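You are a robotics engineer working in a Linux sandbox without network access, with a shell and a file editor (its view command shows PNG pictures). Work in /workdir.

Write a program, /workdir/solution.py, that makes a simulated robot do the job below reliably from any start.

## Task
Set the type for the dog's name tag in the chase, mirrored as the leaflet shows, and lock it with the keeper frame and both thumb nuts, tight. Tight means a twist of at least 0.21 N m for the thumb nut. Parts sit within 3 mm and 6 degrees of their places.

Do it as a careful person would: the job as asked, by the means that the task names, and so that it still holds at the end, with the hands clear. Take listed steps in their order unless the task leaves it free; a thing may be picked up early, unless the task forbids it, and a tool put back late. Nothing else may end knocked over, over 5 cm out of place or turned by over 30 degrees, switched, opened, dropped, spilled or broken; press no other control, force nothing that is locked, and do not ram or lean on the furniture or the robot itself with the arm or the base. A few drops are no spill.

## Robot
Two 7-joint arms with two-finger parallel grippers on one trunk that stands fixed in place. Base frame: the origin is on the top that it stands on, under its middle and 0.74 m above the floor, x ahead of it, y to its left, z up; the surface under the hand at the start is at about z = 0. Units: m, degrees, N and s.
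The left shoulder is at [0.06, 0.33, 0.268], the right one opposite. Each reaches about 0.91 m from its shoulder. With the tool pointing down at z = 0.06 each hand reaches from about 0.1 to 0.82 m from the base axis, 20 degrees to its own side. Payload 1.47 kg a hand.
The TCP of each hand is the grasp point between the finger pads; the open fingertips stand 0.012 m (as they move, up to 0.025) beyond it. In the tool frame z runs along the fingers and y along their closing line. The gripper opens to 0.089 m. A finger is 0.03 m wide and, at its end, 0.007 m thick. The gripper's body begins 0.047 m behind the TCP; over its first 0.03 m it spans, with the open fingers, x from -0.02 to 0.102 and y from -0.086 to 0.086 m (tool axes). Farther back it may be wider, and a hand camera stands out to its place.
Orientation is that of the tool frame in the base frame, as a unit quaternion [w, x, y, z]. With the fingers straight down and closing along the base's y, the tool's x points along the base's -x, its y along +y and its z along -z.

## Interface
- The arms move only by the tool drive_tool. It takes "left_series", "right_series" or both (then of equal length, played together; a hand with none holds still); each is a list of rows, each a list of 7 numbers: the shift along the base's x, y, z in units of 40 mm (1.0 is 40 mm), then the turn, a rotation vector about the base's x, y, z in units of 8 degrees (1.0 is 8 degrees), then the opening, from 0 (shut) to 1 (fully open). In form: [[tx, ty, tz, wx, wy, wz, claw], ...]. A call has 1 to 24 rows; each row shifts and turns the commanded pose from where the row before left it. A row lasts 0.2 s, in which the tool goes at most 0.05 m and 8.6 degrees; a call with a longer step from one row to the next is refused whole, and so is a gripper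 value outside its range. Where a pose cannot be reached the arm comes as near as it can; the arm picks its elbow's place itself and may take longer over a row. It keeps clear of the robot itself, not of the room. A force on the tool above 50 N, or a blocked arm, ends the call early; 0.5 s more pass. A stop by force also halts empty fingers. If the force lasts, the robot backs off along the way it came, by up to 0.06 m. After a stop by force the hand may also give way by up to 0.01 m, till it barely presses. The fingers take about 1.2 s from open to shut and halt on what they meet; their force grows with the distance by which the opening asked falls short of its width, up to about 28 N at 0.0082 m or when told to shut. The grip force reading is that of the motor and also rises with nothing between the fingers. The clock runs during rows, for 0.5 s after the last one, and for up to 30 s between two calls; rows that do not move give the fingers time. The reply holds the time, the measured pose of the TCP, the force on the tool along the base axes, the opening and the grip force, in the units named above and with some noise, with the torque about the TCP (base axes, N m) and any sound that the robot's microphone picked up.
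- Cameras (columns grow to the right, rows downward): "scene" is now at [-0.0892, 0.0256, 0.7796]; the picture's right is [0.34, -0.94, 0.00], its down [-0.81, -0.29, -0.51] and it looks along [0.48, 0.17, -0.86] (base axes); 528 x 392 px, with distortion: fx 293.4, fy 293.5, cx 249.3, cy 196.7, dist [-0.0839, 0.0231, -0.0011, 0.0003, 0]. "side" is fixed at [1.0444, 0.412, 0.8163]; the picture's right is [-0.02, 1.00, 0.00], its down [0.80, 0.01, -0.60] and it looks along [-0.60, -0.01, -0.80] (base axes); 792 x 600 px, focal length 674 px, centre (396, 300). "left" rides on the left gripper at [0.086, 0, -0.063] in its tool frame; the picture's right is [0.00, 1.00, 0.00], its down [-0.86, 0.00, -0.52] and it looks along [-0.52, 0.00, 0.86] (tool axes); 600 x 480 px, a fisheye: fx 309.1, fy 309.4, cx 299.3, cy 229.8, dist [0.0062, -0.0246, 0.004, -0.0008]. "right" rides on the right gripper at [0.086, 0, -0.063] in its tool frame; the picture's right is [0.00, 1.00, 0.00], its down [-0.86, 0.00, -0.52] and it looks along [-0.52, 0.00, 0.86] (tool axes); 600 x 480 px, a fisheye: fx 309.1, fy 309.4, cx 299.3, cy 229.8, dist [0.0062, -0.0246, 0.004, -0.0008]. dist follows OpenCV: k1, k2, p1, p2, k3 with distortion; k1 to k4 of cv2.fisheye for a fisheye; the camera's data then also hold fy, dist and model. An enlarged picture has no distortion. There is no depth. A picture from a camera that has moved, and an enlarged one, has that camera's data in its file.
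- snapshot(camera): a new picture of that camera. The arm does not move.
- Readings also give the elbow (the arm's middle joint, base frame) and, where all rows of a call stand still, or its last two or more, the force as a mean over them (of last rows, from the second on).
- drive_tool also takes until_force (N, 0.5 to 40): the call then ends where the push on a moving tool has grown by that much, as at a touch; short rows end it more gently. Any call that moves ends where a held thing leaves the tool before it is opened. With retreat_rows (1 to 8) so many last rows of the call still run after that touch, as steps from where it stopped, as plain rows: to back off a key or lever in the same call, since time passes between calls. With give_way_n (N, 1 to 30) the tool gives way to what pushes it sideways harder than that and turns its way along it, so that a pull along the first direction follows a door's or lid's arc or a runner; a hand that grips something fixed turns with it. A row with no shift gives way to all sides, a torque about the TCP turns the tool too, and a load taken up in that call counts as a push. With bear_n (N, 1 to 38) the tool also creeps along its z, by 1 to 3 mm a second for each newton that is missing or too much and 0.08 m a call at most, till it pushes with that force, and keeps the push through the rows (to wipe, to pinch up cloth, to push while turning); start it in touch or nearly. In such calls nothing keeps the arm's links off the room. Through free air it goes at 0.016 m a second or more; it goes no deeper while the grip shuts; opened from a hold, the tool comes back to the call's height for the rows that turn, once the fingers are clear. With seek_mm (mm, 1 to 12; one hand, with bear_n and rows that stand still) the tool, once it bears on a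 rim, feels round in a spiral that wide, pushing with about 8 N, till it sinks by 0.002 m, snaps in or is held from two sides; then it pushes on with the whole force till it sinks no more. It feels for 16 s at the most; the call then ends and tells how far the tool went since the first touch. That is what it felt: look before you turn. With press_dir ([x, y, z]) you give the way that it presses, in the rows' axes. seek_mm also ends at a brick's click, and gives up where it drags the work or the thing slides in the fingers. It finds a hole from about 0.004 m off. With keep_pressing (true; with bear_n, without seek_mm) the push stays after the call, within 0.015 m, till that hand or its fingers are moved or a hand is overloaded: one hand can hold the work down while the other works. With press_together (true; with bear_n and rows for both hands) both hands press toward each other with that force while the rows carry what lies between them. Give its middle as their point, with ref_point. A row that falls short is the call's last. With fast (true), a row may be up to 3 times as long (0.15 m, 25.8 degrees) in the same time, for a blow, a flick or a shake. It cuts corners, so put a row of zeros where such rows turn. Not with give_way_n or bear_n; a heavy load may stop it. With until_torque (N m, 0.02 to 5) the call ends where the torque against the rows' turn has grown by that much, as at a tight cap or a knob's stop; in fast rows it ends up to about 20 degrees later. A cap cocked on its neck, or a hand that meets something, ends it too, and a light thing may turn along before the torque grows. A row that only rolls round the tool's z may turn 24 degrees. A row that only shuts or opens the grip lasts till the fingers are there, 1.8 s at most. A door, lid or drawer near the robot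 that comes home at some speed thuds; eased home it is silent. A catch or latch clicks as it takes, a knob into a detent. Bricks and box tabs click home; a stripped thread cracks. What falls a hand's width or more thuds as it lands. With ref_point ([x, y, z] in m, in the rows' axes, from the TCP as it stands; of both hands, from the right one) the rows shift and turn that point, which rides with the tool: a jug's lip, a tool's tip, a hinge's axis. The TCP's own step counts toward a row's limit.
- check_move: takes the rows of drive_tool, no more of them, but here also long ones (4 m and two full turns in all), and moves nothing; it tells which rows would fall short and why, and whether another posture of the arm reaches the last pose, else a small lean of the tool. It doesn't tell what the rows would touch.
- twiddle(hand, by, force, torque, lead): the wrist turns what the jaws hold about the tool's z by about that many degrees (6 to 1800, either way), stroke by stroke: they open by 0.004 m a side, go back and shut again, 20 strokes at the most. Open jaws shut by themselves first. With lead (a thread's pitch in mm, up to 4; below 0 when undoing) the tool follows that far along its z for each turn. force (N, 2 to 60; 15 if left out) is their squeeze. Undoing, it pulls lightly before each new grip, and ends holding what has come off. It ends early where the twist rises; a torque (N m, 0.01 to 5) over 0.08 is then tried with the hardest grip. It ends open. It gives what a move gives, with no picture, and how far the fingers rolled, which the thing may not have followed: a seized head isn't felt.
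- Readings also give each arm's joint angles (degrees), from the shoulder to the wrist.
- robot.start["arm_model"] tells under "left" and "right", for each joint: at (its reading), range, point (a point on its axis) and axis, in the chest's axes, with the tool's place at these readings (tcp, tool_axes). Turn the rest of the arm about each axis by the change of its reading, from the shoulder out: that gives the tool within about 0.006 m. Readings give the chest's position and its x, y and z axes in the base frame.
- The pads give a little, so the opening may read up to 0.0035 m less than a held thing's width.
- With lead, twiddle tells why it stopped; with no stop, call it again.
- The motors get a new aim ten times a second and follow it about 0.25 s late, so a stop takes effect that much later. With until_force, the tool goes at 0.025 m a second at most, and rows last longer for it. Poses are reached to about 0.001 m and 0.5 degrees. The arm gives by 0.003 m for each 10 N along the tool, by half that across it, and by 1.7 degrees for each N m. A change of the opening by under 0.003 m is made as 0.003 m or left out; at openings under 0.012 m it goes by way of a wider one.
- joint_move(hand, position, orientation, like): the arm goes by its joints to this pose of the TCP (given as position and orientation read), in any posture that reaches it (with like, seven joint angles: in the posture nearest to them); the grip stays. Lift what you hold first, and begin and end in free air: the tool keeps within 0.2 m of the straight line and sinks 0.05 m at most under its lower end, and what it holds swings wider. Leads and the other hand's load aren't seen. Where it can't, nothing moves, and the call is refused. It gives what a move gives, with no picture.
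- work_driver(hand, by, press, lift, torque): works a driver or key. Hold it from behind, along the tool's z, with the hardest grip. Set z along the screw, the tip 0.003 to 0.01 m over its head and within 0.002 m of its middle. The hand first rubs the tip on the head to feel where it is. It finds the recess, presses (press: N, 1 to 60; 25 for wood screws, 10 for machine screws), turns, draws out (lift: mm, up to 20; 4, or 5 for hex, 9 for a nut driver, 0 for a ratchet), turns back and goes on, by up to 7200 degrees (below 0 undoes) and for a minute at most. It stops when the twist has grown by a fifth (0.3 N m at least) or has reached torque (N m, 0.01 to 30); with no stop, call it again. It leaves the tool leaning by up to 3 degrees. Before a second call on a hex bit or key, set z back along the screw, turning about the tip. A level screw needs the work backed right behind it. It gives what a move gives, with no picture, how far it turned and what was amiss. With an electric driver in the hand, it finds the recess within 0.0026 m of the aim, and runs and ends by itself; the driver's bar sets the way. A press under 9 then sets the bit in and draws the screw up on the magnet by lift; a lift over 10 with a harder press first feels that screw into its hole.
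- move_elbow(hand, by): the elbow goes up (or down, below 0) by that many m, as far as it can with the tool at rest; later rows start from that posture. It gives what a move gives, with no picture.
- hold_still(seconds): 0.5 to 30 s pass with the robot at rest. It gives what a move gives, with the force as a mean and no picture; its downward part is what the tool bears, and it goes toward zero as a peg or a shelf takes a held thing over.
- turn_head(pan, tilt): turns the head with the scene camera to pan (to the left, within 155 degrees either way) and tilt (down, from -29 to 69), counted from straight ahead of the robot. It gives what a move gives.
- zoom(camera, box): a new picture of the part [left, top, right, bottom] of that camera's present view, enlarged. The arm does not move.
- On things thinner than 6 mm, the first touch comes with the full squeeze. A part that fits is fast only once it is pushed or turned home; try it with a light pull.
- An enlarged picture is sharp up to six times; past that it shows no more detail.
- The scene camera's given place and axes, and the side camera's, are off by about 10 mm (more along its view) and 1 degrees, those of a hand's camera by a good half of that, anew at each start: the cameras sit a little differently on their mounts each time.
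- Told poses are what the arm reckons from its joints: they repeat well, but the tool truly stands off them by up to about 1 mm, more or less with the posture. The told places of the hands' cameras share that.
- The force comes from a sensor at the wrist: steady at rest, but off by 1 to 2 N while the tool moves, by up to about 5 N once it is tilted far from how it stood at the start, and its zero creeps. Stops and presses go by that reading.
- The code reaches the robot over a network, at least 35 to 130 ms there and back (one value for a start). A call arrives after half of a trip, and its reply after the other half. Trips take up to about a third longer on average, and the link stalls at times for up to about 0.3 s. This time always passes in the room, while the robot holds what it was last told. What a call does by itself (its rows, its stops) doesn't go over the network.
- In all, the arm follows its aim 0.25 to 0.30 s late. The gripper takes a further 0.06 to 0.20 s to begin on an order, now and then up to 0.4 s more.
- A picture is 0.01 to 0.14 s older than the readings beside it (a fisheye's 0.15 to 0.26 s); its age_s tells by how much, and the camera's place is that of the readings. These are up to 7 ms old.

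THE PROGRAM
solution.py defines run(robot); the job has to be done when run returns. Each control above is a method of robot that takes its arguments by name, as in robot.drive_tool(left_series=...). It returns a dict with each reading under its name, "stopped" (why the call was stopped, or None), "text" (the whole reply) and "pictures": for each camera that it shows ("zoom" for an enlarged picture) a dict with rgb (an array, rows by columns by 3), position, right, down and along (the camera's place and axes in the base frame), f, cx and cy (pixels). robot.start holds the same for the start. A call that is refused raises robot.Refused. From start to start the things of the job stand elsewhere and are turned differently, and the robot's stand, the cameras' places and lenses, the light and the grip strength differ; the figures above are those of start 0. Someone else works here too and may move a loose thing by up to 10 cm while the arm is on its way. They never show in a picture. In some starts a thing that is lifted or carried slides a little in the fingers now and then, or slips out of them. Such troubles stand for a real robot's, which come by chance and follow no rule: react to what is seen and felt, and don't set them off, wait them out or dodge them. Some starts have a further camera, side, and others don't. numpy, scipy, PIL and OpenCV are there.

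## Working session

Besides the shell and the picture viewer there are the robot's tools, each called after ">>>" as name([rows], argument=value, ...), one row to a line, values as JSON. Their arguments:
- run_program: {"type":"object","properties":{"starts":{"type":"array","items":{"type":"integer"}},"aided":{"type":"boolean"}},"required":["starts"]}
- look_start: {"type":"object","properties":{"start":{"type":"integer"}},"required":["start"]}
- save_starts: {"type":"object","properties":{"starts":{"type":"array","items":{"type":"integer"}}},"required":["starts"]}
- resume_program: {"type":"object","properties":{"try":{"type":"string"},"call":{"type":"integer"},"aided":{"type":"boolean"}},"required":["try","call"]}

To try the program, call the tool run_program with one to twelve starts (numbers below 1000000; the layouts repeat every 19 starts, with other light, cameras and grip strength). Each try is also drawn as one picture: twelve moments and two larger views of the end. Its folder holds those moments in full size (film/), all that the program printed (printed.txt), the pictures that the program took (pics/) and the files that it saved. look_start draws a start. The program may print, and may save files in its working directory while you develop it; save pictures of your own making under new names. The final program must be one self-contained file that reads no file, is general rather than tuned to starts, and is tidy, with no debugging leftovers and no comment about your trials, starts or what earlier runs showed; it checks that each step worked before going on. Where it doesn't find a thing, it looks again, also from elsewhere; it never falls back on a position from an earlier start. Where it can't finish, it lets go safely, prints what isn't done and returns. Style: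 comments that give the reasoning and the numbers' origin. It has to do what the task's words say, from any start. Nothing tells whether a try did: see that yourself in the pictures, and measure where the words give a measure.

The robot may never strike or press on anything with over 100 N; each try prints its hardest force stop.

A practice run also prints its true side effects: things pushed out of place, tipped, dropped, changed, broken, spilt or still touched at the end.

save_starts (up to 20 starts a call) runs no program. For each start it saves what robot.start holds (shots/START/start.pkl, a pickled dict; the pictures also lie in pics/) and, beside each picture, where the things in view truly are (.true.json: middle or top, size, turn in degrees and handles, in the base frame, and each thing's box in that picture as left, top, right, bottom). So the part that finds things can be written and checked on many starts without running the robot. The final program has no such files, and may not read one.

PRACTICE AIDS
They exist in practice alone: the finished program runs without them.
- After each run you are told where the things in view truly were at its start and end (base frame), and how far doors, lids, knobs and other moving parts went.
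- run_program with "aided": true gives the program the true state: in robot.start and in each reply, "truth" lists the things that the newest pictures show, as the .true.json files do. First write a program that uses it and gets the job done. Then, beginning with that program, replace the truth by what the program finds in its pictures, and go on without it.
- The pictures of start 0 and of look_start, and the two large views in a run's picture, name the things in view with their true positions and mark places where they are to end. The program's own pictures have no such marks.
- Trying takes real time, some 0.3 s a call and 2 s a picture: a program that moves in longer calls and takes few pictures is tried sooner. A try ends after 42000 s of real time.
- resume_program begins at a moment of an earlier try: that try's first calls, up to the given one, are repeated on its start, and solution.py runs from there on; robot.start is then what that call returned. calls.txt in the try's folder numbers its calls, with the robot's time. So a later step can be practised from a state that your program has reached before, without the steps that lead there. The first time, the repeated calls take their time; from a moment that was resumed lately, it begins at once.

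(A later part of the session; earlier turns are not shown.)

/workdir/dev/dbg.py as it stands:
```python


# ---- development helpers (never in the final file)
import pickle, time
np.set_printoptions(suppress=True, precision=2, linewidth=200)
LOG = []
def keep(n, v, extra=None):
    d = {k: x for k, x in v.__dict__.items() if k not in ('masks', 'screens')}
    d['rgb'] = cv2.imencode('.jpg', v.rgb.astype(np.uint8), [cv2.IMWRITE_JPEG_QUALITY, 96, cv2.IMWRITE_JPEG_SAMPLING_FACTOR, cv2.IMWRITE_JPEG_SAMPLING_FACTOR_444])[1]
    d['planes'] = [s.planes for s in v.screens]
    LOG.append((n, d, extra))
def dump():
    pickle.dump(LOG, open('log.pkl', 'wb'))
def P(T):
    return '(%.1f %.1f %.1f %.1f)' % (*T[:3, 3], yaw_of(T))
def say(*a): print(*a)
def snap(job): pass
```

```bash
cd /workdir && sed -n 360,700p src/f_task.py; cat dev/r5.py; cat dev/util.py; cat dev/ed.py
```

```text
        if abs(hand.opening - grasp.width + 1.5) > 3.5 or share < 0.5:
            raise Trouble(f'the {name} was not gripped squarely')
        move.held = inverse(hand.pose) @ pose

    def pick(self, part, move, first_view):
        """Take a part from its hover and lift it. Without a view from there, it is taken
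        where it was located, which is good enough for moving it to a better spot."""
        hand, name = move.hand, move.name
        self.bench.loose.remove(part)
        hand.grip(move.grasp.opening)
        way = approach(move.source @ move.grasp.tool, pick_rise(name))
        if not hand.move(*way, until_force=5):
            self.planner.barred.append((hand, way[-1]))
            raise Trouble(f'the fingers met something on their way to the {name}')
        if first_view is not None:
            self.grip_exactly(move, first_view)
        else:
            hand.grip(0)
            move.held = inverse(move.grasp.tool)
            say('  gripped', hand.opening, move.grasp.width)
        if not hand.move(shift(z=12) @ hand.pose, approach(hand.pose, pick_rise(name))[0], speed=80):
            raise Trouble(hand.stopped)
        if not move.is_gripped:
            raise Trouble(f'the {name} did not come up with the fingers')

    def check_hold(self, move):
        """Follow the part if it has slid in the fingers. True if it has not."""
        hand, name, pose = move.hand, move.name, move.pose
        if not move.is_gripped:
            raise Trouble(f'the {name} slipped out of the fingers')
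        seen, share = track(name, pose, self.bench.close_look(hand, name, pose, 8))
        say('  tracked', np.r_[step_between(np.eye(4), inverse(pose) @ seen)], round(share, 2))
        if share < 0.55:
            raise Trouble(f'the {name} has slid far in the fingers')
        if is_near(seen, pose, 0.8, 2):
            return True
        move.held = inverse(hand.pose) @ seen
        return False

    def put_down(self, move, goal):
        """Lay the part down by touch, since it may have slid in the fingers."""
        hand, (hover, above, tool) = move.hand, approach(move.tool(goal))
        self.travel(hand, hover, move.load)
        if hand.move(above, until_force=4):
            hand.move(shift(z=-5) @ tool, speed=10, until_force=3)
        say('  down', bool(hand.stopped), (move.pose - goal)[:3, 3], hand.force)
        if not move.is_gripped:
            raise Trouble(f'the {move.name} slipped out of the fingers')
        part = Part(move.name, goal)
        if part.is_standing and is_near(move.pose, goal, 5, 5):
            self.bench.loose.append(part)
        else:
            self.bench.lose(move.name, move.pose)
        self.release(move)

    def release(self, move, rise=RISE):
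        hand, move.held = move.hand, None
        hand.grip(move.grasp.opening)
        hover, above, _ = approach(hand.pose, rise)
        hand.move(above, hover)

    # ------------------------------------------------------------ setting

    def look_at_place(self, move, place, aside, low):
        """Bring the part beside its place, first to a hover and then down to a height of
        low, and measure the chase from both. Gives the chase's pose."""
        hand, bench, chase, views = move.hand, self.bench, self.bench.chase, []
        self.travel(hand, move.tool(chase @ shift(*aside, RISE) @ place), move.load)
        for height in (RISE, low):
            if views and not hand.move(*[move.tool(chase @ shift(*aside, z) @ place) for z in (RISE, low)], until_force=4):
                raise Trouble(f'the {move.name} met something above its place')
            self.check_hold(move)
            views.append(bench.chase_view(hand, Part(move.name, move.pose)))
            chase = bench.measure_chase(bench.chase, views, place[0, 3])
            say('  chase', P(chase))
        return chase

    def lower_into(self, move, chase, place, start, depth, force):
        """Lower the part from a height above its place till it touches, and try again a
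        little aside if that is more than depth too high: the arm sticks by up to 0.5 mm."""
        hand = move.hand
        for i, (dx, dy) in enumerate([(0, 0), (0, 0), (-0.9, 0), (0, 0.9), (0, -0.9), (0.9, 0)]):
            while not hand.move(move.tool(chase @ shift(dx, dy, start) @ place), until_force=5) or not self.check_hold(move):
                if hand.stopped:
                    raise Trouble(f'the {move.name} met something above its place')
            give = {'give_way_n': 2} if i else {}
            hand.move(move.tool(chase @ shift(dx, dy, -depth) @ place), speed=12, until_force=force, **give)
            self.check_hold(move)
            miss = inverse(chase @ place) @ move.pose
            say('  in', bool(hand.stopped), P(miss), hand.force)
            if abs(miss[2, 3]) < depth and miss[2, 2] > np.cos(np.radians(1.5)):
                return
            hand.move(shift(z=start - miss[2, 3]) @ hand.pose, speed=30)
        raise Trouble(f'the {move.name} does not go into its place')

    def set_block(self, move, place):
        """Each block goes into the free part of the slot and is slid up to its neighbour."""
        hand, name = move.hand, move.name
        aside = 0.5 if name == ROW[-1] else 3.0
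        chase = self.look_at_place(move, place, (3, 0), SLOT_DEPTH + 4)
        self.lower_into(move, chase, shift(aside) @ place, SLOT_DEPTH + 4, 2.5, 7)
        if name != ROW[-1]:
            hand.move(shift(*(chase[:3, :3] @ [-aside - 2, 0, 0.4])) @ hand.pose, speed=6, until_force=5)
            say('  slid', bool(hand.stopped), P(inverse(place) @ inverse(chase) @ move.pose))
        self.release(move)
        if not self.sits(hand, name, chase @ place):
            raise Trouble(f'the {name} does not sit in its place')

    def sits(self, hand, name, pose):
        """Whether a block stands at a pose, within the 3 mm and well within the 6 degrees allowed."""
        seen, share = pinpoint(name, pose, self.bench.close_look(hand, name, pose), 3)
        say('  set', name, P(inverse(pose) @ seen), round(share, 2))
        return share > 0.6 and is_near(seen, pose, 3, 4)

    def set_keeper(self, move, place):
        """The keeper would hide the chase, so that is measured from beside it."""
        hand, start = move.hand, BLOCK_HEIGHT - SLOT_DEPTH + 6
        chase = self.look_at_place(move, place, (0, 45), start)
        self.lower_into(move, chase, shift(-0.3) @ place, start, 2.5, 5)
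        self.release(move, 100)
        seen, share = refine('keeper', chase @ place, [self.bench.look(hand)], [1, 1, 1, 0, 0, 1], [1.5, 0.8, 0.5])
        say('  set', P(inverse(chase @ place) @ seen), round(share, 2))
        if share < 0.55 or not is_near(seen, chase @ place, 2.5, 2):
            raise Trouble('the keeper does not lie flat on the chase')

    def find_stud(self, move, place):
        """The stud's foot, from two pictures taken 40 mm apart with the nut in the hand."""
        hand, views = move.hand, []
        stud = self.bench.chase @ shift(place[0, 3])
        over = move.tool(self.bench.chase @ shift(z=36) @ place)
        self.travel(hand, shift(z=RISE - 36) @ over, move.load)
        for side in (-20, 20):
            hand.move(over @ shift(y=side))
            views.append(self.bench.look(hand, apply(stud, grid([-11, 11], [-11, 11], [6, STUD_HEIGHT + 2]))))
            stud, share = pinpoint('stud', stud, views[-1], 5)
            say('  stud', P(stud), round(share, 2))
        stud, share = refine('stud', stud, views, [2, 2, 3, 0, 0, 0], [1.2, 0.6, 0.3])
        say('  stud', P(stud), round(share, 2))
        if share < 0.6:
            raise Trouble('the stud is not seen clearly')
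        return stud

    def set_nut(self, move, place):
        """The nut's bore slips 6.5 mm over the stud's tip before the thread takes."""
        stud = self.find_stud(move, place)
        on_tip = shift(z=STUD_HEIGHT - 6.5) @ turn(z=yaw_of(place))
        self.lower_into(move, stud, on_tip, 11, 3, 4)
        move.held = None
        move.hand.roll(STROKE - move.hand.wound, 65, PITCH * (STROKE - move.hand.wound) / 360, give_way_n=2)
        self.screw_down(move.hand, move.grasp, stud)

    def resume_nut(self, part):
        """Screw down a nut that is found on its stud."""
        grasp, solids = standing_grasp('nut', 0), self.bench.solids()
        poses = [level(*part.pose[:3, 3], yaw) for yaw in symmetries('nut')]
        cost, nut, hand = min([(*self.planner.cheapest(hand, grasp, poses, solids), hand) for hand in self.hands],
                              key=lambda option: option[0])
        if cost == np.inf:
            raise Trouble('no hand can get at the nut on its stud')
        self.move, way = Move(cost, hand, grasp, nut, nut, True), approach(nut @ grasp.tool)
        hand.grip(grasp.opening)
        self.travel(hand, way[0])
        if not hand.move(*way, until_force=5):
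            raise Trouble('the fingers met something on their way to the nut')
        self.screw_down(hand, grasp, level(*nut[:2, 3], CHASE_HEIGHT))

    def screw_down(self, hand, grasp, stud):
        """Run the nut down, six turns, and tighten it on the keeper.
        Fingers that slip round the nut have given it all the twist they can; so twists are
        tried from high to low until the wrist feels one."""
        nut = hand.pose @ inverse(grasp.tool)

        def stroke(angle, spin, twist, **options):
            """Grip afresh and turn. The call starts with free fingers, which makes the twist
            that ends it a true one. They open by 2.5 mm a side only, to pass the end block."""
            nonlocal nut
            hand.grip(NUT_WIDTH + 5)
            if hand.wound + angle > STROKE + 10:
                hand.roll(-STROKE - hand.wound)
            nut = self.find_on_stud(hand, level(*nut[:3, 3], yaw_of(hand.pose)), stud)
            hand.move(nut @ grasp.tool, speed=20)
            hand.opening_asked = 0
            hand.roll(angle, spin, PITCH * angle / 360, until_torque=twist, **options)
            say('  stroke', P(inverse(stud) @ nut), twist, bool(hand.stopped), round(hand.wound), hand.torque)
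            return bool(hand.stopped)

        tight = any(stroke(2 * STROKE, 65, 0.12, give_way_n=2) and any(stroke(60, 20, twist) for twist in TWISTS)
                    for _ in range(14))
        hand.grip(NUT_WIDTH + 5)
        nut = self.find_on_stud(hand, nut, stud)
        say('  tight', tight, P(inverse(stud) @ nut))
        hand.move(shift(z=RISE) @ hand.pose)
        if not tight or nut[2, 3] - stud[2, 3] > KEEPER_HEIGHT + 2.5:
            self.undone.append('a thumb nut is on its stud but not tight')

    def find_on_stud(self, hand, nut, stud):
        """The nut's pose, seen from between the open fingers."""
        for reach in (2.5, 4):
            view = self.bench.close_look(hand, 'nut', nut, reach + 2)
            seen, share = refine('nut', nut, [view], [2, 2, 2, 0, 0, 0], [reach, 1.4, 0.8, 0.5])
            if share > 0.5 and apart(seen, stud) < 4:
                return seen
        raise Trouble('the nut is not on its stud')

    # ------------------------------------------------------------ the whole

    def recover(self):
        """After a trouble: put back what is still held, or else open, draw back and look anew."""
        move = self.move
        if move is None:
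            return
        hand, self.doubt = move.hand, True
        say('  recover', move.hand.opening, P(move.hand.pose))
        if move.is_gripped:
            hand.move(shift(z=max(CHASE_HEIGHT + 35 - move.pose[2, 3], 0)) @ hand.pose, speed=40)
            self.put_down(move, move.source)
        else:
            self.bench.lose(move.name, hand.pose @ inverse(move.grasp.tool))
            if hand.pose[2, 3] < 110:
                self.release(move)
        self.move = None

    def inspect(self):
        """Check the set type, which a falling part may have knocked. From the first block
        that is out of place the row has to be set anew. Under the keeper it cannot move."""
        bench, blocks = self.bench, self.bench.placed()
        if 0 < len(blocks) <= len(ROW):
            unseen = blocks
            for hand in self.tour(np.mean([block.pose[:2, 3] for block in blocks], 0), 135):
                unseen = [block for block in unseen if not self.sits(hand, block.name, block.pose)]
                if not unseen:
                    break
            else:
                first = blocks.index(unseen[0])
                bench.loose += [block for block in blocks[first:] if block not in unseen]
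                del bench.seated[first:]
        self.doubt = False

    def carry(self, part, place):
        """Take a part to its place, or to a spot on the way."""
        bench = self.bench
        self.move, view = move, _ = self.line_up(part, place)
        say(part.name, move.hand.side, np.r_[move.grasp.tool[:3, 3], move.grasp.tool[:3, 2], move.grasp.width], round(move.cost), move.final, P(move.goal), move.goal[:3, 2])
        self.pick(part, move, view)
        if move.final:
            setter = {'keeper': self.set_keeper, 'nut': self.set_nut}.get(part.name, self.set_block)
            setter(move, inverse(bench.chase) @ move.goal)
            bench.seated.append(Part(part.name, place))
        else:
            self.put_down(move, move.goal)
        self.move = None

    def adopt(self, name, place):
        """Go on with a part that has fallen into its own place. True if there is one."""
        for part in self.bench.named(name):
            there = inverse(self.bench.chase @ place) @ part.pose
            if name == 'nut':  # it rests on the thread's start 7.5 mm above its place
                fits = apart(there, shift()) < 3 and there[2, 3] < 9.5 and there[2, 2] > np.cos(np.radians(8))
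            else:
                fits = any(is_near(there, turn(z=angle), 2, 2.5) for angle in symmetries(name))
            if fits:
                self.bench.loose.remove(part)
                if name == 'nut':
                    self.resume_nut(part)
                self.bench.seated.append(Part(name, place))
                self.move = None
                return True
        return False

    def advance(self):
        """Do the next thing that the next step needs. False if its part cannot be found."""
        bench = self.bench
        self.recover()
        name, place = STEPS[len(bench.seated)]
        if bench.lost or not bench.named(name):
            lost, bench.lost = bench.lost or Part(name, bench.chase), None
            self.find(lost.name, lost.pose)
            return lost.name != name or bool(bench.named(name))
        if self.adopt(name, place):
            return True
        in_way = [part for part in bench.loose if bench.is_on_chase(part) and part.name in dict(STEPS)]
        if in_way:  # from the row's free end
            part = max(in_way, key=lambda part: (inverse(bench.chase) @ part.pose)[0, 3])
            self.carry(part, place if part.name == name else dict(STEPS)[part.name])
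        elif self.doubt:
            self.inspect()
        else:
            self.carry(min(bench.named(name), key=lambda part: apart(part.pose, bench.chase @ place)), place)
        return True

    def work(self):
        """Go through the steps until one of them has failed too often or lacks its part."""
        seated, failures = self.bench.seated, [0] * len(STEPS)
        for _ in range(100):
            step = len(seated)
            if step == len(STEPS) or failures[step] >= 8:
                return
            try:
                failures[step] += 4 * (not self.advance())
            except (Trouble, self.robot.Refused, ValueError) as trouble:  # the last from a fit with too few edges
                print(f'{STEPS[step][0]}: {trouble}')
                failures[step] += 1

    def let_go(self):
        """Lower what is still held straight down till it touches, and open."""
        move = self.move
        if move and move.is_gripped:
            move.hand.move(shift(z=-move.pose[2, 3] - 15) @ move.hand.pose, until_force=4)
            self.release(move)

    def park(self):
        for hand in self.hands:
            self.swing_to(hand, self.room.parked[hand])

    def finish(self):
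        """Leave with empty hands, however far the job got."""
        for action in self.recover, self.let_go, self.park:
            try:
                action()
            except (Trouble, self.robot.Refused) as trouble:
                print(f'while clearing up: {trouble}')


def run(robot):
    job = Job(robot)
    try:
        job.get_ready()
        job.locate_chase()
        job.survey()
        job.work()
    except (Trouble, robot.Refused) as trouble:
        print(f'stopped: {trouble}')
    finally:
        job.finish()
    undone = [f'the {name} is not in its place' for name, _ in STEPS[len(job.bench.seated):]] + job.undone
    print('Not done: ' + '; '.join(undone) if undone else 'Done: the type is set and locked, and both nuts are tight.')
import traceback, sys, io, os, json, re
def run(robot):
    global say
    t=time.time(); out=open('say.txt','w'); now=[0]; calls=[0]
    cfg=json.load(open('/workdir/dev/cfg.json')); start=re.search(r'start(\d+)',os.getcwd()).group(1)
    def say(*a): print('[%d %.0fs L%d]'%(calls[0],now[0],len(LOG)),*a,file=out,flush=True)
    class Spy:
        Refused=robot.Refused; start=robot.start
        def __getattr__(s,k):
            def f(**kw):
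                calls[0]+=1
                try: r=getattr(robot,k)(**kw)
                except robot.Refused as e: say('  REFUSED',k,str(e)[:150],{a:np.round(b,3).tolist() for a,b in kw.items() if a in('like','position','orientation')}); raise
                now[0]=r.get('time_s',now[0])
                if r.get('heard'): say('  SOUND',k,r['heard'])
                if r.get('stopped') and 'as much as was asked' not in r['stopped'] and 'amount asked' not in r['stopped']: say('  STOP',k,r['stopped'][:150])
                return r
            return f
    spy=Spy()
    _look=Bench.look
    def look(self,hand,*a):
        v=_look(self,hand,*a); keep('/'.join(sys._getframe(k).f_code.co_name for k in (1,2,3)),v,hand.pose); return v
    Bench.look=look
    _init=Trouble.__init__
    def init(s,*a): _init(s,*a); say('  TROUBLE',*a)
    Trouble.__init__=init
    CL={c.__name__:c for c in (Job,Hand,Kinematics,Room,Bench,Head,Planner,Part,Solid,Move,Grasp)}
    class Pk(pickle.Pickler):
        def persistent_id(s,o):
            if o is spy: return 'robot'
            if isinstance(o,type) and o.__name__ in CL: return o.__name__
            if isinstance(o,View): keep('',o); return LOG.pop()[1]
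    class Up(pickle.Unpickler):
        def persistent_load(s,p):
            if isinstance(p,str): return spy if p=='robot' else CL[p]
            v=View.__new__(View); v.__dict__.update(p); v.screens=[]; v.rgb=cv2.imdecode(v.rgb,1).astype(np.float32); return v
    _adv=Job.advance
    def adv(self):
        Pk(open('state_%d.pkl'%calls[0],'wb')).dump(self); say('ADV',len(self.bench.seated),'lost' if self.bench.lost else '', 'doubt' if self.doubt else ''); return _adv(self)
    Job.advance=adv
    # deliberate drops, to try the recovery: [step, moment, tilt]
    drops=cfg.get('drops',{}).get(start,[]); rng=np.random.default_rng(int(start))
    def maybe(self,move,moment,place=None):
        for d in drops:
            if d[0]==len(self.bench.seated) and d[1]==moment:
                drops.remove(d); h=move.hand
                if place is not None:
                    goal=move.tool(self.bench.chase@shift(z=RISE)@place)
                    if moment=='mid': goal=shift(*(self.bench.chase[:3,:3]@[d[3],d[4],0]))@goal
                    self.travel(h,goal,move.load)
                a=rng.uniform(0,6.28); c=shift(*(move.pose@centre_of(move.name))[:3,3])
                h.move(shift(z=d[2]/3)@h.pose,shift(z=d[2]/3)@c@turn(d[2]*np.cos(a),d[2]*np.sin(a))@inverse(c)@h.pose)
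                say('  DROP',d); h.grip(move.grasp.opening+10); h.rest(4); h.grip(0); raise Trouble('dropped on purpose')
    _pick=Job.pick
    def pick(self,part,move,v):
        _pick(self,part,move,v)
        if move.final:
            maybe(self,move,'lift'); place=inverse(self.bench.chase)@move.goal; maybe(self,move,'hover',place); maybe(self,move,'mid',place)
    Job.pick=pick
    _low=Job.lower_into
    def low(self,move,chase,place,st,*a):
        if any(d[0]==len(self.bench.seated) and d[1]=='low' for d in drops): move.hand.move(move.tool(chase@shift(z=st)@place)); maybe(self,move,'low')
        _low(self,move,chase,place,st,*a)
    Job.lower_into=low
    try:
        if cfg.get('resume'):
            j=Up(open(cfg['resume'],'rb')).load(); j.room.bases=Room(j.hands).bases; calls[0]=int(re.search(r'state_(\d+)',cfg['resume']).group(1))
        else:
            j=Job(spy); j.get_ready(); j.locate_chase(); say('chase',P(j.bench.chase),P(j.bench.leaflet),[(inverse(CAMERA_MOUNT)@h.mount)[:3,3] for h in j.hands])
            j.survey(); say(P(j.bench.leaflet),[(p.name,P(p.pose),round(p.score,2)) for p in j.bench.loose])
        if cfg.get('until'): del STEPS[cfg['until']:]
        j.work(); j.finish(); print('DONE',len(j.bench.seated),j.undone)
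    except Exception: traceback.print_exc(file=sys.stdout,limit=-3)
    finally: dump(); print('real',round(time.time()-t))
import pickle,glob,json,sys
from sol import *
np.set_printoptions(suppress=True,precision=2,linewidth=160)
def mk(d):
    v=View.__new__(View); v.__dict__.update(d); v.rgb=v.rgb.astype(np.float32); return v
def save(im,n='v'): cv2.imwrite(f'/workdir/dev/{n}.png',np.clip(im,0,255).astype(np.uint8)[...,::-1])
def tile(ims,cols):
    H=max(i.shape[0] for i in ims);W=max(i.shape[1] for i in ims)
    ims=[np.pad(i,((0,H-i.shape[0]),(0,W-i.shape[1]),(0,0))) for i in ims]
    while len(ims)%cols: ims.append(ims[0]*0)
    return np.vstack([np.hstack(ims[k:k+cols]) for k in range(0,len(ims),cols)])
def truth(s):
    T={}
    for f in glob.glob(f'/workdir/shots/{s%19}/pics/*.true.json'):
        for t in json.load(open(f))['things']: T[(t['name'],tuple(t['centre']))]=t
    out=[]
    for t in T.values():
        n=t['name'].replace(' block','').replace('letter ','').replace('thumb ','').replace(' frame','')
        out.append((n.upper() if len(n)==1 else n,level(t['centre'][0]*1000,t['centre'][1]*1000,t['foot_top_z'][0]*1000,t['yaw'])))
    return out
def start(s): return pickle.load(open(f'/workdir/shots/{s}/start.pkl','rb'))
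def mk(d):
    v=View.__new__(View); v.__dict__.update(d); v.screens=[]
    if v.rgb.ndim<3: v.rgb=cv2.imdecode(v.rgb,1)
    for p in d.get('planes',[]): s=Solid.__new__(Solid); s.planes=p; v.screens.append(s)
    v.rgb=v.rgb.astype(np.float32); return v
def log(name): return pickle.load(open(glob.glob(f'/workdir/runs/{name}/log.pkl')[-1],'rb'))
def P(T): return '(%.1f %.1f %.1f %.1f)' % (*T[:3, 3], yaw_of(T))
def overlay(v,pose,model,col=(255,0,0),k=1,im=None):
    im=cv2.resize(v.rgb,None,fx=k,fy=k,interpolation=cv2.INTER_CUBIC) if im is None else im
    for p in v.project(apply(pose,model[:,:3])): cv2.circle(im,tuple(int(x) for x in ((p+.5)*k-.5)*16),16,col,-1,cv2.LINE_AA,4)
    return im
def state(path):
    CL={c.__name__:c for c in (Job,Hand,Kinematics,Room,Bench,Head,Planner,Part,Solid,Move,Grasp)}
    class Up(pickle.Unpickler):
        def persistent_load(s,p): return (None if p=='robot' else CL[p]) if isinstance(p,str) else mk(p)
    return Up(open('/workdir/runs/'+path,'rb')).load()
def pic(run,n):
    f=glob.glob(f'/workdir/runs/{run}/pics/{int(n):03d}_*.png')[0]; d=json.load(open(f[:-4]+'.json')); d['rgb']=cv2.imread(f)[...,::-1]; return View(d)
import os
os.chdir('/workdir')
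def sub(f, a, b, n=1):
    s=open(f).read(); assert s.count(a)>=1,(f,a); open(f,'w').write(s.replace(a,b) if n==0 else s.replace(a,b,n))
def cut(f, a, b, new):
    s=open(f).read(); i=s.index(a); j=s.index(b,i) if b else len(s); open(f,'w').write(s[:i]+new+s[j:])
A='src/a_core.py'; R='src/b_arm.py'; D='src/d_plan.py'; B='src/e_bench.py'; T='src/f_task.py'; F='src/e_fallen.py'; V='src/c_vision.py'
```

```bash
cd /workdir && ls runs | tail -12; for s in 41 42 43 44 45 46 47 48; do echo "== $s"; grep -h -n "TROUBLE\|SOUND\|STOP\|REFUSED" runs/042*start$s*/say.txt | cut -c1-170 | head -14; done; cat dev/loc_bench.py; cat dev/fall2.py
```

```text
039_start39
040_start39
041_start40
041_start41
042_start41
042_start42
042_start43
042_start44
042_start45
042_start46
042_start47
042_start48
== 41
53:[223 195s L43]   TROUBLE the P has slid far in the fingers
89:[296 284s L71]   TROUBLE the M is not seen clearly where it was
105:[338 342s L89]   STOP drive_tool stopped in row 6 (left hand): the held thing left the tool; the commanded pose is now the measured one
106:[338 342s L89]   TROUBLE stopped in row 6 (left hand): the held thing left the tool; the commanded pose is now the measured one
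177:[527 639s L156]   TROUBLE the nut is not seen clearly where it was
== 42
59:[223 203s L49]   STOP joint_move stopped (left hand): the held thing left the tool; the commanded pose is now the measured one
60:[223 203s L49]   TROUBLE stopped (left hand): the held thing left the tool; the commanded pose is now the measured one
162:[507 692s L141]   STOP drive_tool stopped in row 5 (right hand): the held thing left the tool; the commanded pose is now the measured one
163:[507 692s L141]   TROUBLE stopped in row 5 (right hand): the held thing left the tool; the commanded pose is now the measured one
== 43
117:[381 428s L97]   TROUBLE the keeper is not seen clearly where it was
== 44
== 45
49:[215 177s L40]   STOP drive_tool stopped in row 7 (left hand): the held thing left the tool; the commanded pose is now the measured one
50:[215 177s L40]   TROUBLE stopped in row 7 (left hand): the held thing left the tool; the commanded pose is now the measured one
107:[348 362s L89]   STOP drive_tool stopped in row 7 (left hand): the held thing left the tool; the commanded pose is now the measured one
108:[348 362s L89]   TROUBLE stopped in row 7 (left hand): the held thing left the tool; the commanded pose is now the measured one
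153:[458 530s L130]   STOP drive_tool stopped in row 7 (left hand): the held thing left the tool; the commanded pose is now the measured one
154:[458 530s L130]   TROUBLE stopped in row 7 (left hand): the held thing left the tool; the commanded pose is now the measured one
177:[552 751s L154]   TROUBLE the nut is not seen clearly where it was
== 46
7:[122 74s L5]   STOP joint_move stopped (left hand): the held thing left the tool; the commanded pose is now the measured one
8:[122 74s L5]   TROUBLE stopped (left hand): the held thing left the tool; the commanded pose is now the measured one
69:[285 330s L58]   TROUBLE the L does not sit in its place
== 47
20:[159 122s L16]   STOP drive_tool stopped in row 7 (left hand): the held thing left the tool; the commanded pose is now the measured one
21:[159 122s L16]   TROUBLE stopped in row 7 (left hand): the held thing left the tool; the commanded pose is now the measured one
141:[449 555s L121]   TROUBLE the nut is not seen clearly where it was
== 48
78:[276 279s L65]   TROUBLE the M has slid far in the fingers
116:[356 385s L96]   SOUND joint_move thud
117:[356 385s L96]   STOP joint_move stopped (right hand): the held thing left the tool; the commanded pose is now the measured one
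118:[356 385s L96]   TROUBLE stopped (right hand): the held thing left the tool; the commanded pose is now the measured one
122:[361 396s L96]   TROUBLE the keeper slipped out of the fingers
137:[397 452s L112]   TROUBLE no hand can take the keeper where it is
150:[444 547s L125]   STOP drive_tool stopped in row 5 (left hand): the held thing left the tool; the commanded pose is now the measured one
151:[444 547s L125]   TROUBLE stopped in row 5 (left hand): the held thing left the tool; the commanded pose is now the measured one
155:[448 554s L125]   TROUBLE the keeper slipped out of the fingers
158:[453 566s L125]   SOUND drive_tool thud
179:[513 660s L149]   STOP joint_move stopped (right hand): the held thing left the tool; the commanded pose is now the measured one
180:[513 660s L149]   TROUBLE stopped (right hand): the held thing left the tool; the commanded pose is now the measured one
184:[518 669s L149]   TROUBLE the keeper slipped out of the fingers
215:[614 822s L188]   TROUBLE no grasp of the nut holds up to a closer look
from util import *
import sol, time
def case(run,st,name,end,spot,truth,axis): return run,st,name,end,spot,truth,axis
RIM=((309.7,38.9,14),(.73,-.68,0))
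C=[case('040_start39','039_start39/state_558.pkl','nut',e,s,*RIM) for e,s in ((9,(307.9,39.8,13)),(30,(321,35.8,6)),(50,(325.3,40,13)),(65,(316.8,40,20)),(157,(321,31.6,6)),(180,(325.3,40,13)))]
C+=[case('039_start39','039_start39/state_558.pkl','nut',e,s,*RIM) for e,s in ((161,(303,19,20)),(212,(311,36,20)))]
C+=[case('040_start39','040_start39/state_1705.pkl','nut',188,(170,-290.8,20),(169.2,-289.5,14),(.97,-.26,0)),
 case('040_start39','040_start39/state_1767.pkl','nut',201,(393.8,-301,6),(392.2,-296.8,7),(0,0,1)),
 case('040_start39','040_start39/state_1807.pkl','nut',214,(246,-404,6),(247.3,-405.7,7),(0,0,-1)),
 case('040_start39','040_start39/state_1846.pkl','nut',226,(330.8,-125.6,13),(330.1,-125.9,14),(-.72,.7,0)),
 case('040_start39','039_start39/state_558.pkl','nut',21,(39,-440,20),None,None),
 case('040_start39','039_start39/state_558.pkl','nut',83,(830,-680,13),None,None),
 case('040_start39','039_start39/state_558.pkl','nut',101,(565,-869,6),None,None),
 case('039_start39','039_start39/state_330.pkl','A',84,(191,30,6),(194,31.9,17.8),(0,0,1)),
 case('039_start39','039_start39/state_518.pkl','keeper',144,(215.6,-167,27),(247.7,-203.5,26),(0,0,1))]
sel=[int(a) for a in sys.argv[1:]] or range(len(C)); logs={}
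for k in sel:
    run,st,name,end,spot,truth,axis=C[k]
    L=logs.setdefault(run,None) or log(run); logs[run]=L
    b=state(st).bench; b.room.bases=Room(b.hands).bases
    V=[mk(L[i][1]) for i in range(end-6,end)]; t=time.time()
    p=sol.locate(name,V[0::2],V[1::2],np.array(spot,float),b) if hasattr(sol,'hull_of') else sol.locate(name,V[0::2],V[1::2],np.array(spot,float),*b.known_solids(name))
    if p is None: print(k,name,'none','OK' if truth is None else 'MISS',round(time.time()-t))
    else: print(k,name,'FALSE' if truth is None else ((p@centre_of(name))[:3,3]-truth,round(np.degrees(np.arccos(np.clip(p[:3,2]@axis/np.linalg.norm(axis),-1,1))))),round(time.time()-t))
from util import *
L=log(sys.argv[1]); ims=[]
for i in map(int,sys.argv[2:]):
    v=mk(L[i][1]); print(i,L[i][0]); ims.append(cv2.resize(v.rgb,(400,int(400*v.rgb.shape[0]/v.rgb.shape[1]))))
save(tile(ims,3))
```

```bash
cd /workdir && sed -n 112,216p runs/042_start48/say.txt | cut -c1-200; echo; sed -n 60,90p runs/042_start46/say.txt | cut -c1-200; grep -n -B3 -A22 "keeper is not seen" runs/042_start43/say.txt | cut -c1-200
```

```text
[343 361s L92] ADV 7  
[349 368s L94] keeper right [ 0.    0.   24.59  0.   -0.   -1.   50.  ] 26 True (320.2 -203.3 22.1 -45.0) [0. 0. 1.]
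[351 375s L95]   at grasp (548.4 -361.8 10.5 147.9) (549.5 -361.8 10.7 147.9) 0.86
[354 379s L96]   gripped 49.9 (0.6 -0.1 0.3 -0.1) 0.91
[356 385s L96]   SOUND joint_move thud
[356 385s L96]   STOP joint_move stopped (right hand): the held thing left the tool; the commanded pose is now the measured one
[356 385s L96]   TROUBLE stopped (right hand): the held thing left the tool; the commanded pose is now the measured one
[356 385s L96] ADV 7  
[356 385s L96]   recover 39.6 (461.3 -237.1 141.8 48.8)
[361 396s L96]   down False [ 0.43 -0.01 -4.59] [0.12 0.22 0.13]
[361 396s L96]   TROUBLE the keeper slipped out of the fingers
[361 396s L96] ADV 7  doubt
[361 396s L96]   recover 0.0 (549.4 -362.3 30.2 148.1)
[373 416s L99]   votes [ 509.32 -162.23    6.  ] 0.07958208507402995
[387 438s L105]   ways [0.48 0.48]
[387 438s L105]   suspect [ 509.32 -162.23    6.  ] [ 470.47 -240.85   38.3 ] [-0.74  0.46  0.49] [ 470.09 -240.84   36.61] [ 0.71 -0.46 -0.53] 238 0.53 0.48
[387 438s L105] ADV 7  doubt
[391 452s L106]   set bone (1.2 0.0 0.0 0.0) 0.98
[392 452s L107]   set E (0.8 0.3 0.0 0.2) 1.0
[393 452s L108]   set L (0.6 0.2 0.0 0.2) 0.98
[394 452s L109]   set P (0.3 -0.2 0.0 0.1) 0.98
[395 452s L110]   set A (0.3 0.5 0.0 0.2) 1.0
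[396 452s L111]   set M (0.1 0.6 0.0 -0.0) 0.99
[397 452s L112]   set paw (1.6 0.6 0.0 -0.5) 1.0
[397 452s L112] ADV 7  
[397 452s L112]   TROUBLE no hand can take the keeper where it is
[397 452s L112] ADV 7 lost 
[406 467s L115]   votes [ 449.77 -303.75    6.  ] 0.04920260962338226
[418 482s L121]   ways [0.96 0.96]
[418 482s L121]   suspect [ 449.77 -303.75    6.  ] [ 478.96 -248.77    5.75] [-0.08  0.03  1.  ] [ 478.87 -248.64    6.81] [-0.18  0.09  0.98] 575 0.85 0.96
[418 482s L121] ADV 7  
[423 508s L121] keeper left [-0.   18.4  27.45  0.    0.   -1.   13.2 ] 57 False (255.4 -268.0 0.0 135.0) [0. 0. 1.]
[425 517s L121]   gripped 13.100000000000001 13.2
[430 528s L121]   down True [ 0.16 -0.27 -2.12] [ 0.8 -1.   0.2]
[432 532s L121] ADV 7  
[438 535s L123] keeper left [ 0.    0.   24.59  0.   -0.   -1.   50.  ] 18 True (320.2 -203.3 22.1 -45.0) [0. 0. 1.]
[440 542s L124]   at grasp (256.3 -268.7 -0.2 -45.2) (256.4 -268.4 0.2 -45.2) 0.89
[443 545s L125]   gripped 49.9 (-0.8 -0.1 -0.2 -0.0) 0.89
[444 547s L125]   STOP drive_tool stopped in row 5 (left hand): the held thing left the tool; the commanded pose is now the measured one
[444 547s L125]   TROUBLE stopped in row 5 (left hand): the held thing left the tool; the commanded pose is now the measured one
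[444 547s L125] ADV 7  
[444 547s L125]   recover 22.8 (256.6 -268.7 88.8 -45.4)
[448 554s L125]   down True [ 0.22 -0.71  0.11] [0.6 0.1 1.3]
[448 554s L125]   TROUBLE the keeper slipped out of the fingers
[448 554s L125] ADV 7  doubt
[448 554s L125]   recover 0.0 (257.1 -270.0 24.7 -44.9)
[453 566s L125]   SOUND drive_tool thud
[460 579s L128]   votes [ 204.49 -352.06    6.  ] 0.016037079235579815
[474 600s L134]   ways [0.9 0.9]
[474 600s L134]   suspect [ 204.49 -352.06    6.  ] [ 263.38 -379.76    3.04] [ 0.    0.01 -1.  ] [ 261.6  -380.25    1.89] [-0.01 -0.02 -1.  ] 547 0.85 0.9
[474 600s L134] ADV 7  doubt
[477 610s L135]   set bone (0.9 -0.3 0.0 0.0) 1.0
[478 610s L136]   set E (0.5 -0.1 0.0 0.3) 1.0
[479 610s L137]   set L (0.3 -0.2 0.0 0.1) 0.98
[480 610s L138]   set P (0.1 -0.5 0.0 0.1) 1.0
[481 610s L139]   set A (0.0 0.2 0.0 0.2) 1.0
[482 610s L140]   set M (-0.1 0.2 0.0 -0.0) 0.99
[483 610s L141]   set paw (1.5 0.2 0.0 -0.5) 1.0
[483 610s L141] ADV 7  
[489 617s L143] keeper right [25.    0.   24.59  0.   -0.   -1.   50.  ] 8 False (242.4 -47.7 0.0 15.0) [0. 0. 1.]
[491 626s L144]   at grasp (262.6 -379.7 -1.2 -22.7) (262.2 -378.3 -0.7 -22.5) 0.95
[494 629s L145]   gripped 49.9 (-0.6 -0.0 0.2 -0.1) 0.88
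[499 641s L145]   down True [-0.01 -0.17 -1.2 ] [ 0.4  0.  -1.8]
[501 644s L145] ADV 7  
[506 646s L147] keeper right [ 0.    0.   24.59  0.   -0.   -1.   50.  ] 26 True (320.2 -203.3 22.1 -45.0) [0. 0. 1.]
[508 653s L148]   at grasp (244.3 -47.8 -1.1 15.1) (242.7 -47.5 -1.0 15.2) 0.97
[511 656s L149]   gripped 49.9 (-0.4 0.1 -0.3 0.1) 0.94
[513 660s L149]   STOP joint_move stopped (right hand): the held thing left the tool; the commanded pose is now the measured one
[513 660s L149]   TROUBLE stopped (right hand): the held thing left the tool; the commanded pose is now the measured one
[513 660s L149] ADV 7  
[513 660s L149]   recover 23.7 (329.5 -131.2 122.5 -28.4)
[518 669s L149]   down True [-0.08  0.5  -0.47] [ 0.3 -0.1  0.5]
[518 669s L149]   TROUBLE the keeper slipped out of the fingers
[518 669s L149] ADV 7  doubt
[518 669s L149]   recover 0.0 (244.6 -47.2 23.4 14.9)
[530 692s L152]   votes [ 444.61 -247.3     6.  ] 0.22257735226356848
[542 711s L158]   ways [0.92 0.92]
[542 711s L158]   suspect [ 444.61 -247.3     6.  ] [ 372.3  -135.49   13.03] [ 0.12  0.1  -0.99] [ 371.86 -135.81    8.87] [ 0.2   0.16 -0.97] 403 0.91 0.92
[542 711s L158] ADV 7  doubt
[547 726s L159]   set bone (1.4 -0.3 0.0 0.0) 0.98
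[548 726s L160]   set E (0.9 -0.1 0.0 0.3) 1.0
[549 726s L161]   set L (0.6 -0.2 0.0 0.1) 0.98
[550 726s L162]   set P (0.4 -0.6 0.0 0.1) 1.0
[551 726s L163]   set A (0.3 0.1 0.0 0.2) 1.0
[552 726s L164]   set M (0.2 0.1 0.0 0.3) 0.99
[553 726s L165]   set paw (1.7 0.1 0.0 -0.5) 1.0
[553 726s L165] ADV 7  
[558 752s L165] keeper left [-40.    18.4   27.45   0.    -0.    -1.    13.2 ] 71 False (257.7 -322.3 0.0 -45.0) [0. 0. 1.]
[560 760s L165]   gripped 13.100000000000001 13.2
[565 770s L165]   down True [-0.05 -0.56 -1.49] [ 0.6 -0.3 -1.2]
[567 774s L165] ADV 7  
[573 778s L167] keeper left [ 0.    0.   24.59  0.   -0.   -1.   50.  ] 26 True (320.2 -203.3 22.1 -45.0) [0. 0. 1.]
[575 785s L168]   at grasp (257.2 -322.1 -0.4 -45.2) (257.1 -322.5 0.1 -45.2) 0.9
[578 788s L169]   gripped 49.9 (-0.2 -0.1 0.3 -0.1) 0.92
[582 794s L170]   tracked [ 0.06  0.15  0.19  0.   -0.47  0.08] 0.79
[583 794s L171]   chase (320.9 -203.8 22.2 -45.1)
[585 797s L172]   tracked [ 0.05  0.15  0.22 -0.   -0.35  0.06] 0.88
[586 797s L173]   chase (320.8 -203.7 22.3 -45.1)
[588 800s L174]   tracked [ 0.02  0.02 -0.04  0.   -0.17 -0.01] 0.8
[590 804s L175]   tracked [ 0.02  0.    0.04  0.   -0.14  0.01] 0.99
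[590 804s L175]   in True (0.5 -0.2 0.1 -0.1) [0.43 0.77 2.95]
[593 807s L176]   set (0.6 -0.3 -0.1 -0.2) 0.74
[593 807s L176] ADV 8  
[614 822s L188]   TROUBLE no grasp of the nut holds up to a closer look
[614 822s L188] ADV 8  

[273 318s L52]   tracked [ 0.   -0.   -0.03  0.    0.   -0.61] 0.96
[274 318s L53]   chase (319.7 -203.6 21.9 -45.1)
[276 322s L54]   tracked [ 0.   -0.01 -0.04 -0.   -0.   -0.61] 0.97
[277 322s L55]   chase (319.6 -203.5 21.8 -45.1)
[279 323s L56]   tracked [ 0.   -0.01 -0.04 -0.   -0.   -0.6 ] 0.97
[281 326s L57]   tracked [-0.   -0.05 -0.04 -0.   -0.   -0.52] 1.0
[281 326s L57]   in False (0.6 0.2 0.1 0.3) [-1.57 -2.13  3.94]
[282 327s L57]   slid True (3.3 0.2 0.1 0.3)
[285 330s L58]   set L (3.3 0.3 0.0 0.1) 1.0
[285 330s L58]   TROUBLE the L does not sit in its place
[285 330s L58] ADV 2  
[285 330s L58]   recover 32.4 (314.9 -197.9 110.4 -44.7)
[295 350s L61]   votes [ 310.08 -188.88   20.  ] 0.22750019631821997
[309 372s L67]   ways [0.43 0.34 0.42 0.32 0.45 0.42 0.46 0.42]
[309 372s L67]   suspect [ 310.08 -188.88   20.  ] [ 303.8  -189.06   28.1 ] [-0.01  0.17  0.98] [ 303.96 -191.18   25.85] [-0.02 -0.29 -0.96] -20 -0.04 0.46
[309 372s L67]   ways [0.37 0.37 0.33 0.35 0.25 0.35 0.25 0.35]
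[309 372s L67]   suspect [ 310.08 -188.88   20.  ] [ 305.01 -189.31   28.16] [-0.    0.19  0.98] [ 305.51 -187.23   26.68] [-0.01  0.13  0.99] 150 0.44 0.37
[309 372s L67]   ways [0.38 0.31 0.44 0.32 0.34 0.42 0.34 0.42]
[309 372s L67]   suspect [ 310.08 -188.88   20.  ] [ 304.42 -189.23   28.35] [-0.04  0.17  0.98] [ 306.64 -191.07   30.38] [-0.12  0.18  0.98] 169 0.35 0.44
[309 372s L67]   votes [ 276.39 -159.41    6.  ] -3.0953161356355775e-06
[593 510s L70]   votes [ 304.21 -191.58   13.  ] 0.16084944114659813
[606 530s L76]   ways [0.35 0.34 0.35 0.32 0.46 0.42 0.46 0.42]
[606 530s L76]   suspect [ 304.21 -191.58   13.  ] [ 305.07 -188.86   29.61] [-0.02  0.16  0.99] [ 306.67 -189.99   29.45] [ 0.09 -0.16 -0.98] -89 -0.14 0.46
[606 530s L76]   ways [0.35 0.32 0.44 0.32 0.43 0.42 0.44 0.42]
[606 530s L76]   suspect [ 304.21 -191.58   13.  ] [ 304.81 -188.9    28.99] [-0.05  0.15  0.99] [ 306.74 -189.98   29.49] [ 0.09 -0.16 -0.98] -88 -0.14 0.44
[606 530s L76]   ways [0.33 0.34 0.37 0.38 0.43 0.45 0.43 0.44]
[606 530s L76]   suspect [ 304.21 -191.58   13.  ] [ 304.94 -189.04   27.77] [-0.01  0.14  0.99] [ 303.6  -188.95   28.59] [-0.04 -0.18 -0.98] -27 -0.06 0.45
[606 530s L76]   votes [ 270.53 -162.11    6.  ] -4.187544577027471e-07
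[619 568s L79]   votes [ 300.   -195.79   20.  ] 0.09192924712535192
[632 589s L85]   ways [0.46 0.32 0.51 0.33 0.45 0.48 0.47 0.48]
[632 589s L85]   suspect [ 300.   -195.79   20.  ] [ 304.43 -189.64   29.05] [-0.05  0.17  0.98] [ 307.04 -190.59   28.82] [-0.08  0.09  0.99] 220 0.52 0.51
114-[372 414s L94] ADV 7  
115-[379 421s L96] keeper left [ 0.    0.   24.59  0.   -0.   -1.   50.  ] 26 True (249.1 -203.3 21.5 -44.9) [0. 0. 1.]
116-[381 428s L97]   at grasp (284.2 -83.4 0.2 -44.5) (285.5 -82.0 1.2 -45.2) 0.21
117:[381 428s L97]   TROUBLE the keeper is not seen clearly where it was
118-[381 428s L97] ADV 7 lost 
119-[381 428s L97]   recover 61.1 (284.7 -83.0 24.2 -44.8)
120-[393 451s L100]   votes [282.43 -76.83   6.  ] 0.024190941670837733
121-[407 472s L106]   ways [0.97 0.97]
122-[407 472s L106]   suspect [282.43 -76.83   6.  ] [243.9  -33.94   3.7 ] [ 0.02  0.03 -1.  ] [244.19 -34.92   3.02] [-0.01 -0.   -1.  ] 598 0.88 0.97
123-[407 472s L106] ADV 7  doubt
124-[411 483s L107]   set bone (0.2 -0.1 -0.0 -0.1) 0.73
125-[412 483s L108]   set E (0.1 -0.8 0.0 0.0) 0.78
126-[413 483s L109]   set L (0.0 -0.1 -0.0 -0.1) 0.96
127-[414 483s L110]   set P (-0.1 -0.1 -0.0 -0.1) 1.0
128-[415 483s L111]   set A (-0.1 -0.4 -0.0 -0.2) 0.73
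129-[416 483s L112]   set M (-0.1 -0.0 -0.0 -0.4) 1.0
130-[417 483s L113]   set paw (0.9 -0.1 0.0 0.6) 1.0
131-[417 483s L113] ADV 7  
132-[423 488s L115] keeper left [ 0.    0.   24.59  0.   -0.   -1.   50.  ] 33 True (249.1 -203.3 21.5 -44.9) [0. 0. 1.]
133-[425 495s L116]   at grasp (244.9 -35.3 -0.2 -45.6) (243.9 -34.4 0.0 -45.5) 0.95
134-[428 498s L117]   gripped 49.9 (-0.1 -0.0 -0.3 -0.1) 0.95
135-[432 503s L118]   tracked [ 0.04  0.16  0.1  -0.   -0.3   0.08] 0.88
136-[433 503s L119]   chase (249.6 -203.5 21.9 -45.0)
137-[435 506s L120]   tracked [ 0.05  0.04  0.2   0.   -0.38  0.1 ] 0.89
138-[436 506s L121]   chase (249.5 -203.4 22.1 -45.1)
139-[438 509s L122]   tracked [ 0.04  0.03  0.07 -0.   -0.31  0.06] 0.8
```

```bash
cd /workdir/dev && ./build.sh dev/dbg.py dev/r5.py >/dev/null 2>&1; cat build.sh; python3 fall2.py 042_start43 94 95 96 97; head -3 ../runs/042_start43/say.txt | cut -c1-700
```

```text
#!/bin/bash
cd /workdir; cat src/*.py "$@" > solution.py; python3 -m py_compile solution.py && cat src/*.py dev/dbg.py > dev/sol.py
94 look/look_round/line_up
95 look/close_look/look_round
96 look/close_look/grip_exactly
97 look/examine/find
[26 29s L1] chase (249.1 -203.3 21.5 -44.9) (466.6 -75.9 0.0 -27.0) [array([-1.36, -0.62, -6.46]), array([ 3.17,  3.43, -1.97])]
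[115 57s L1] (472.6 -79.9 0.0 -30.0) [('keeper', '(525.9 -396.6 12.0 142.6)', 1.0), ('nut', '(295.3 -344.7 0.0 0.0)', 0.99), ('bone', '(23.6 141.6 0.0 48.0)', 0.99), ('paw', '(269.8 139.5 0.0 -174.0)', 0.98), ('nut', '(416.0 -198.0 0.0 0.0)', 0.98), ('P', '(143.9 174.3 0.0 168.0)', 0.97), ('M', '(287.6 -125.8 0.0 54.0)', 0.97), ('T', '(99.4 81.9 0.0 -42.0)', 0.96), ('E', '(82.7 -229.6 0.0 -42.0)', 0.96), ('A', '(149.9 -1.3 0.0 132.0)', 0.96), ('L', '(180.3 -226.3 0.0 150.0)', 0.95)]
[115 57s L1] ADV 0  
```

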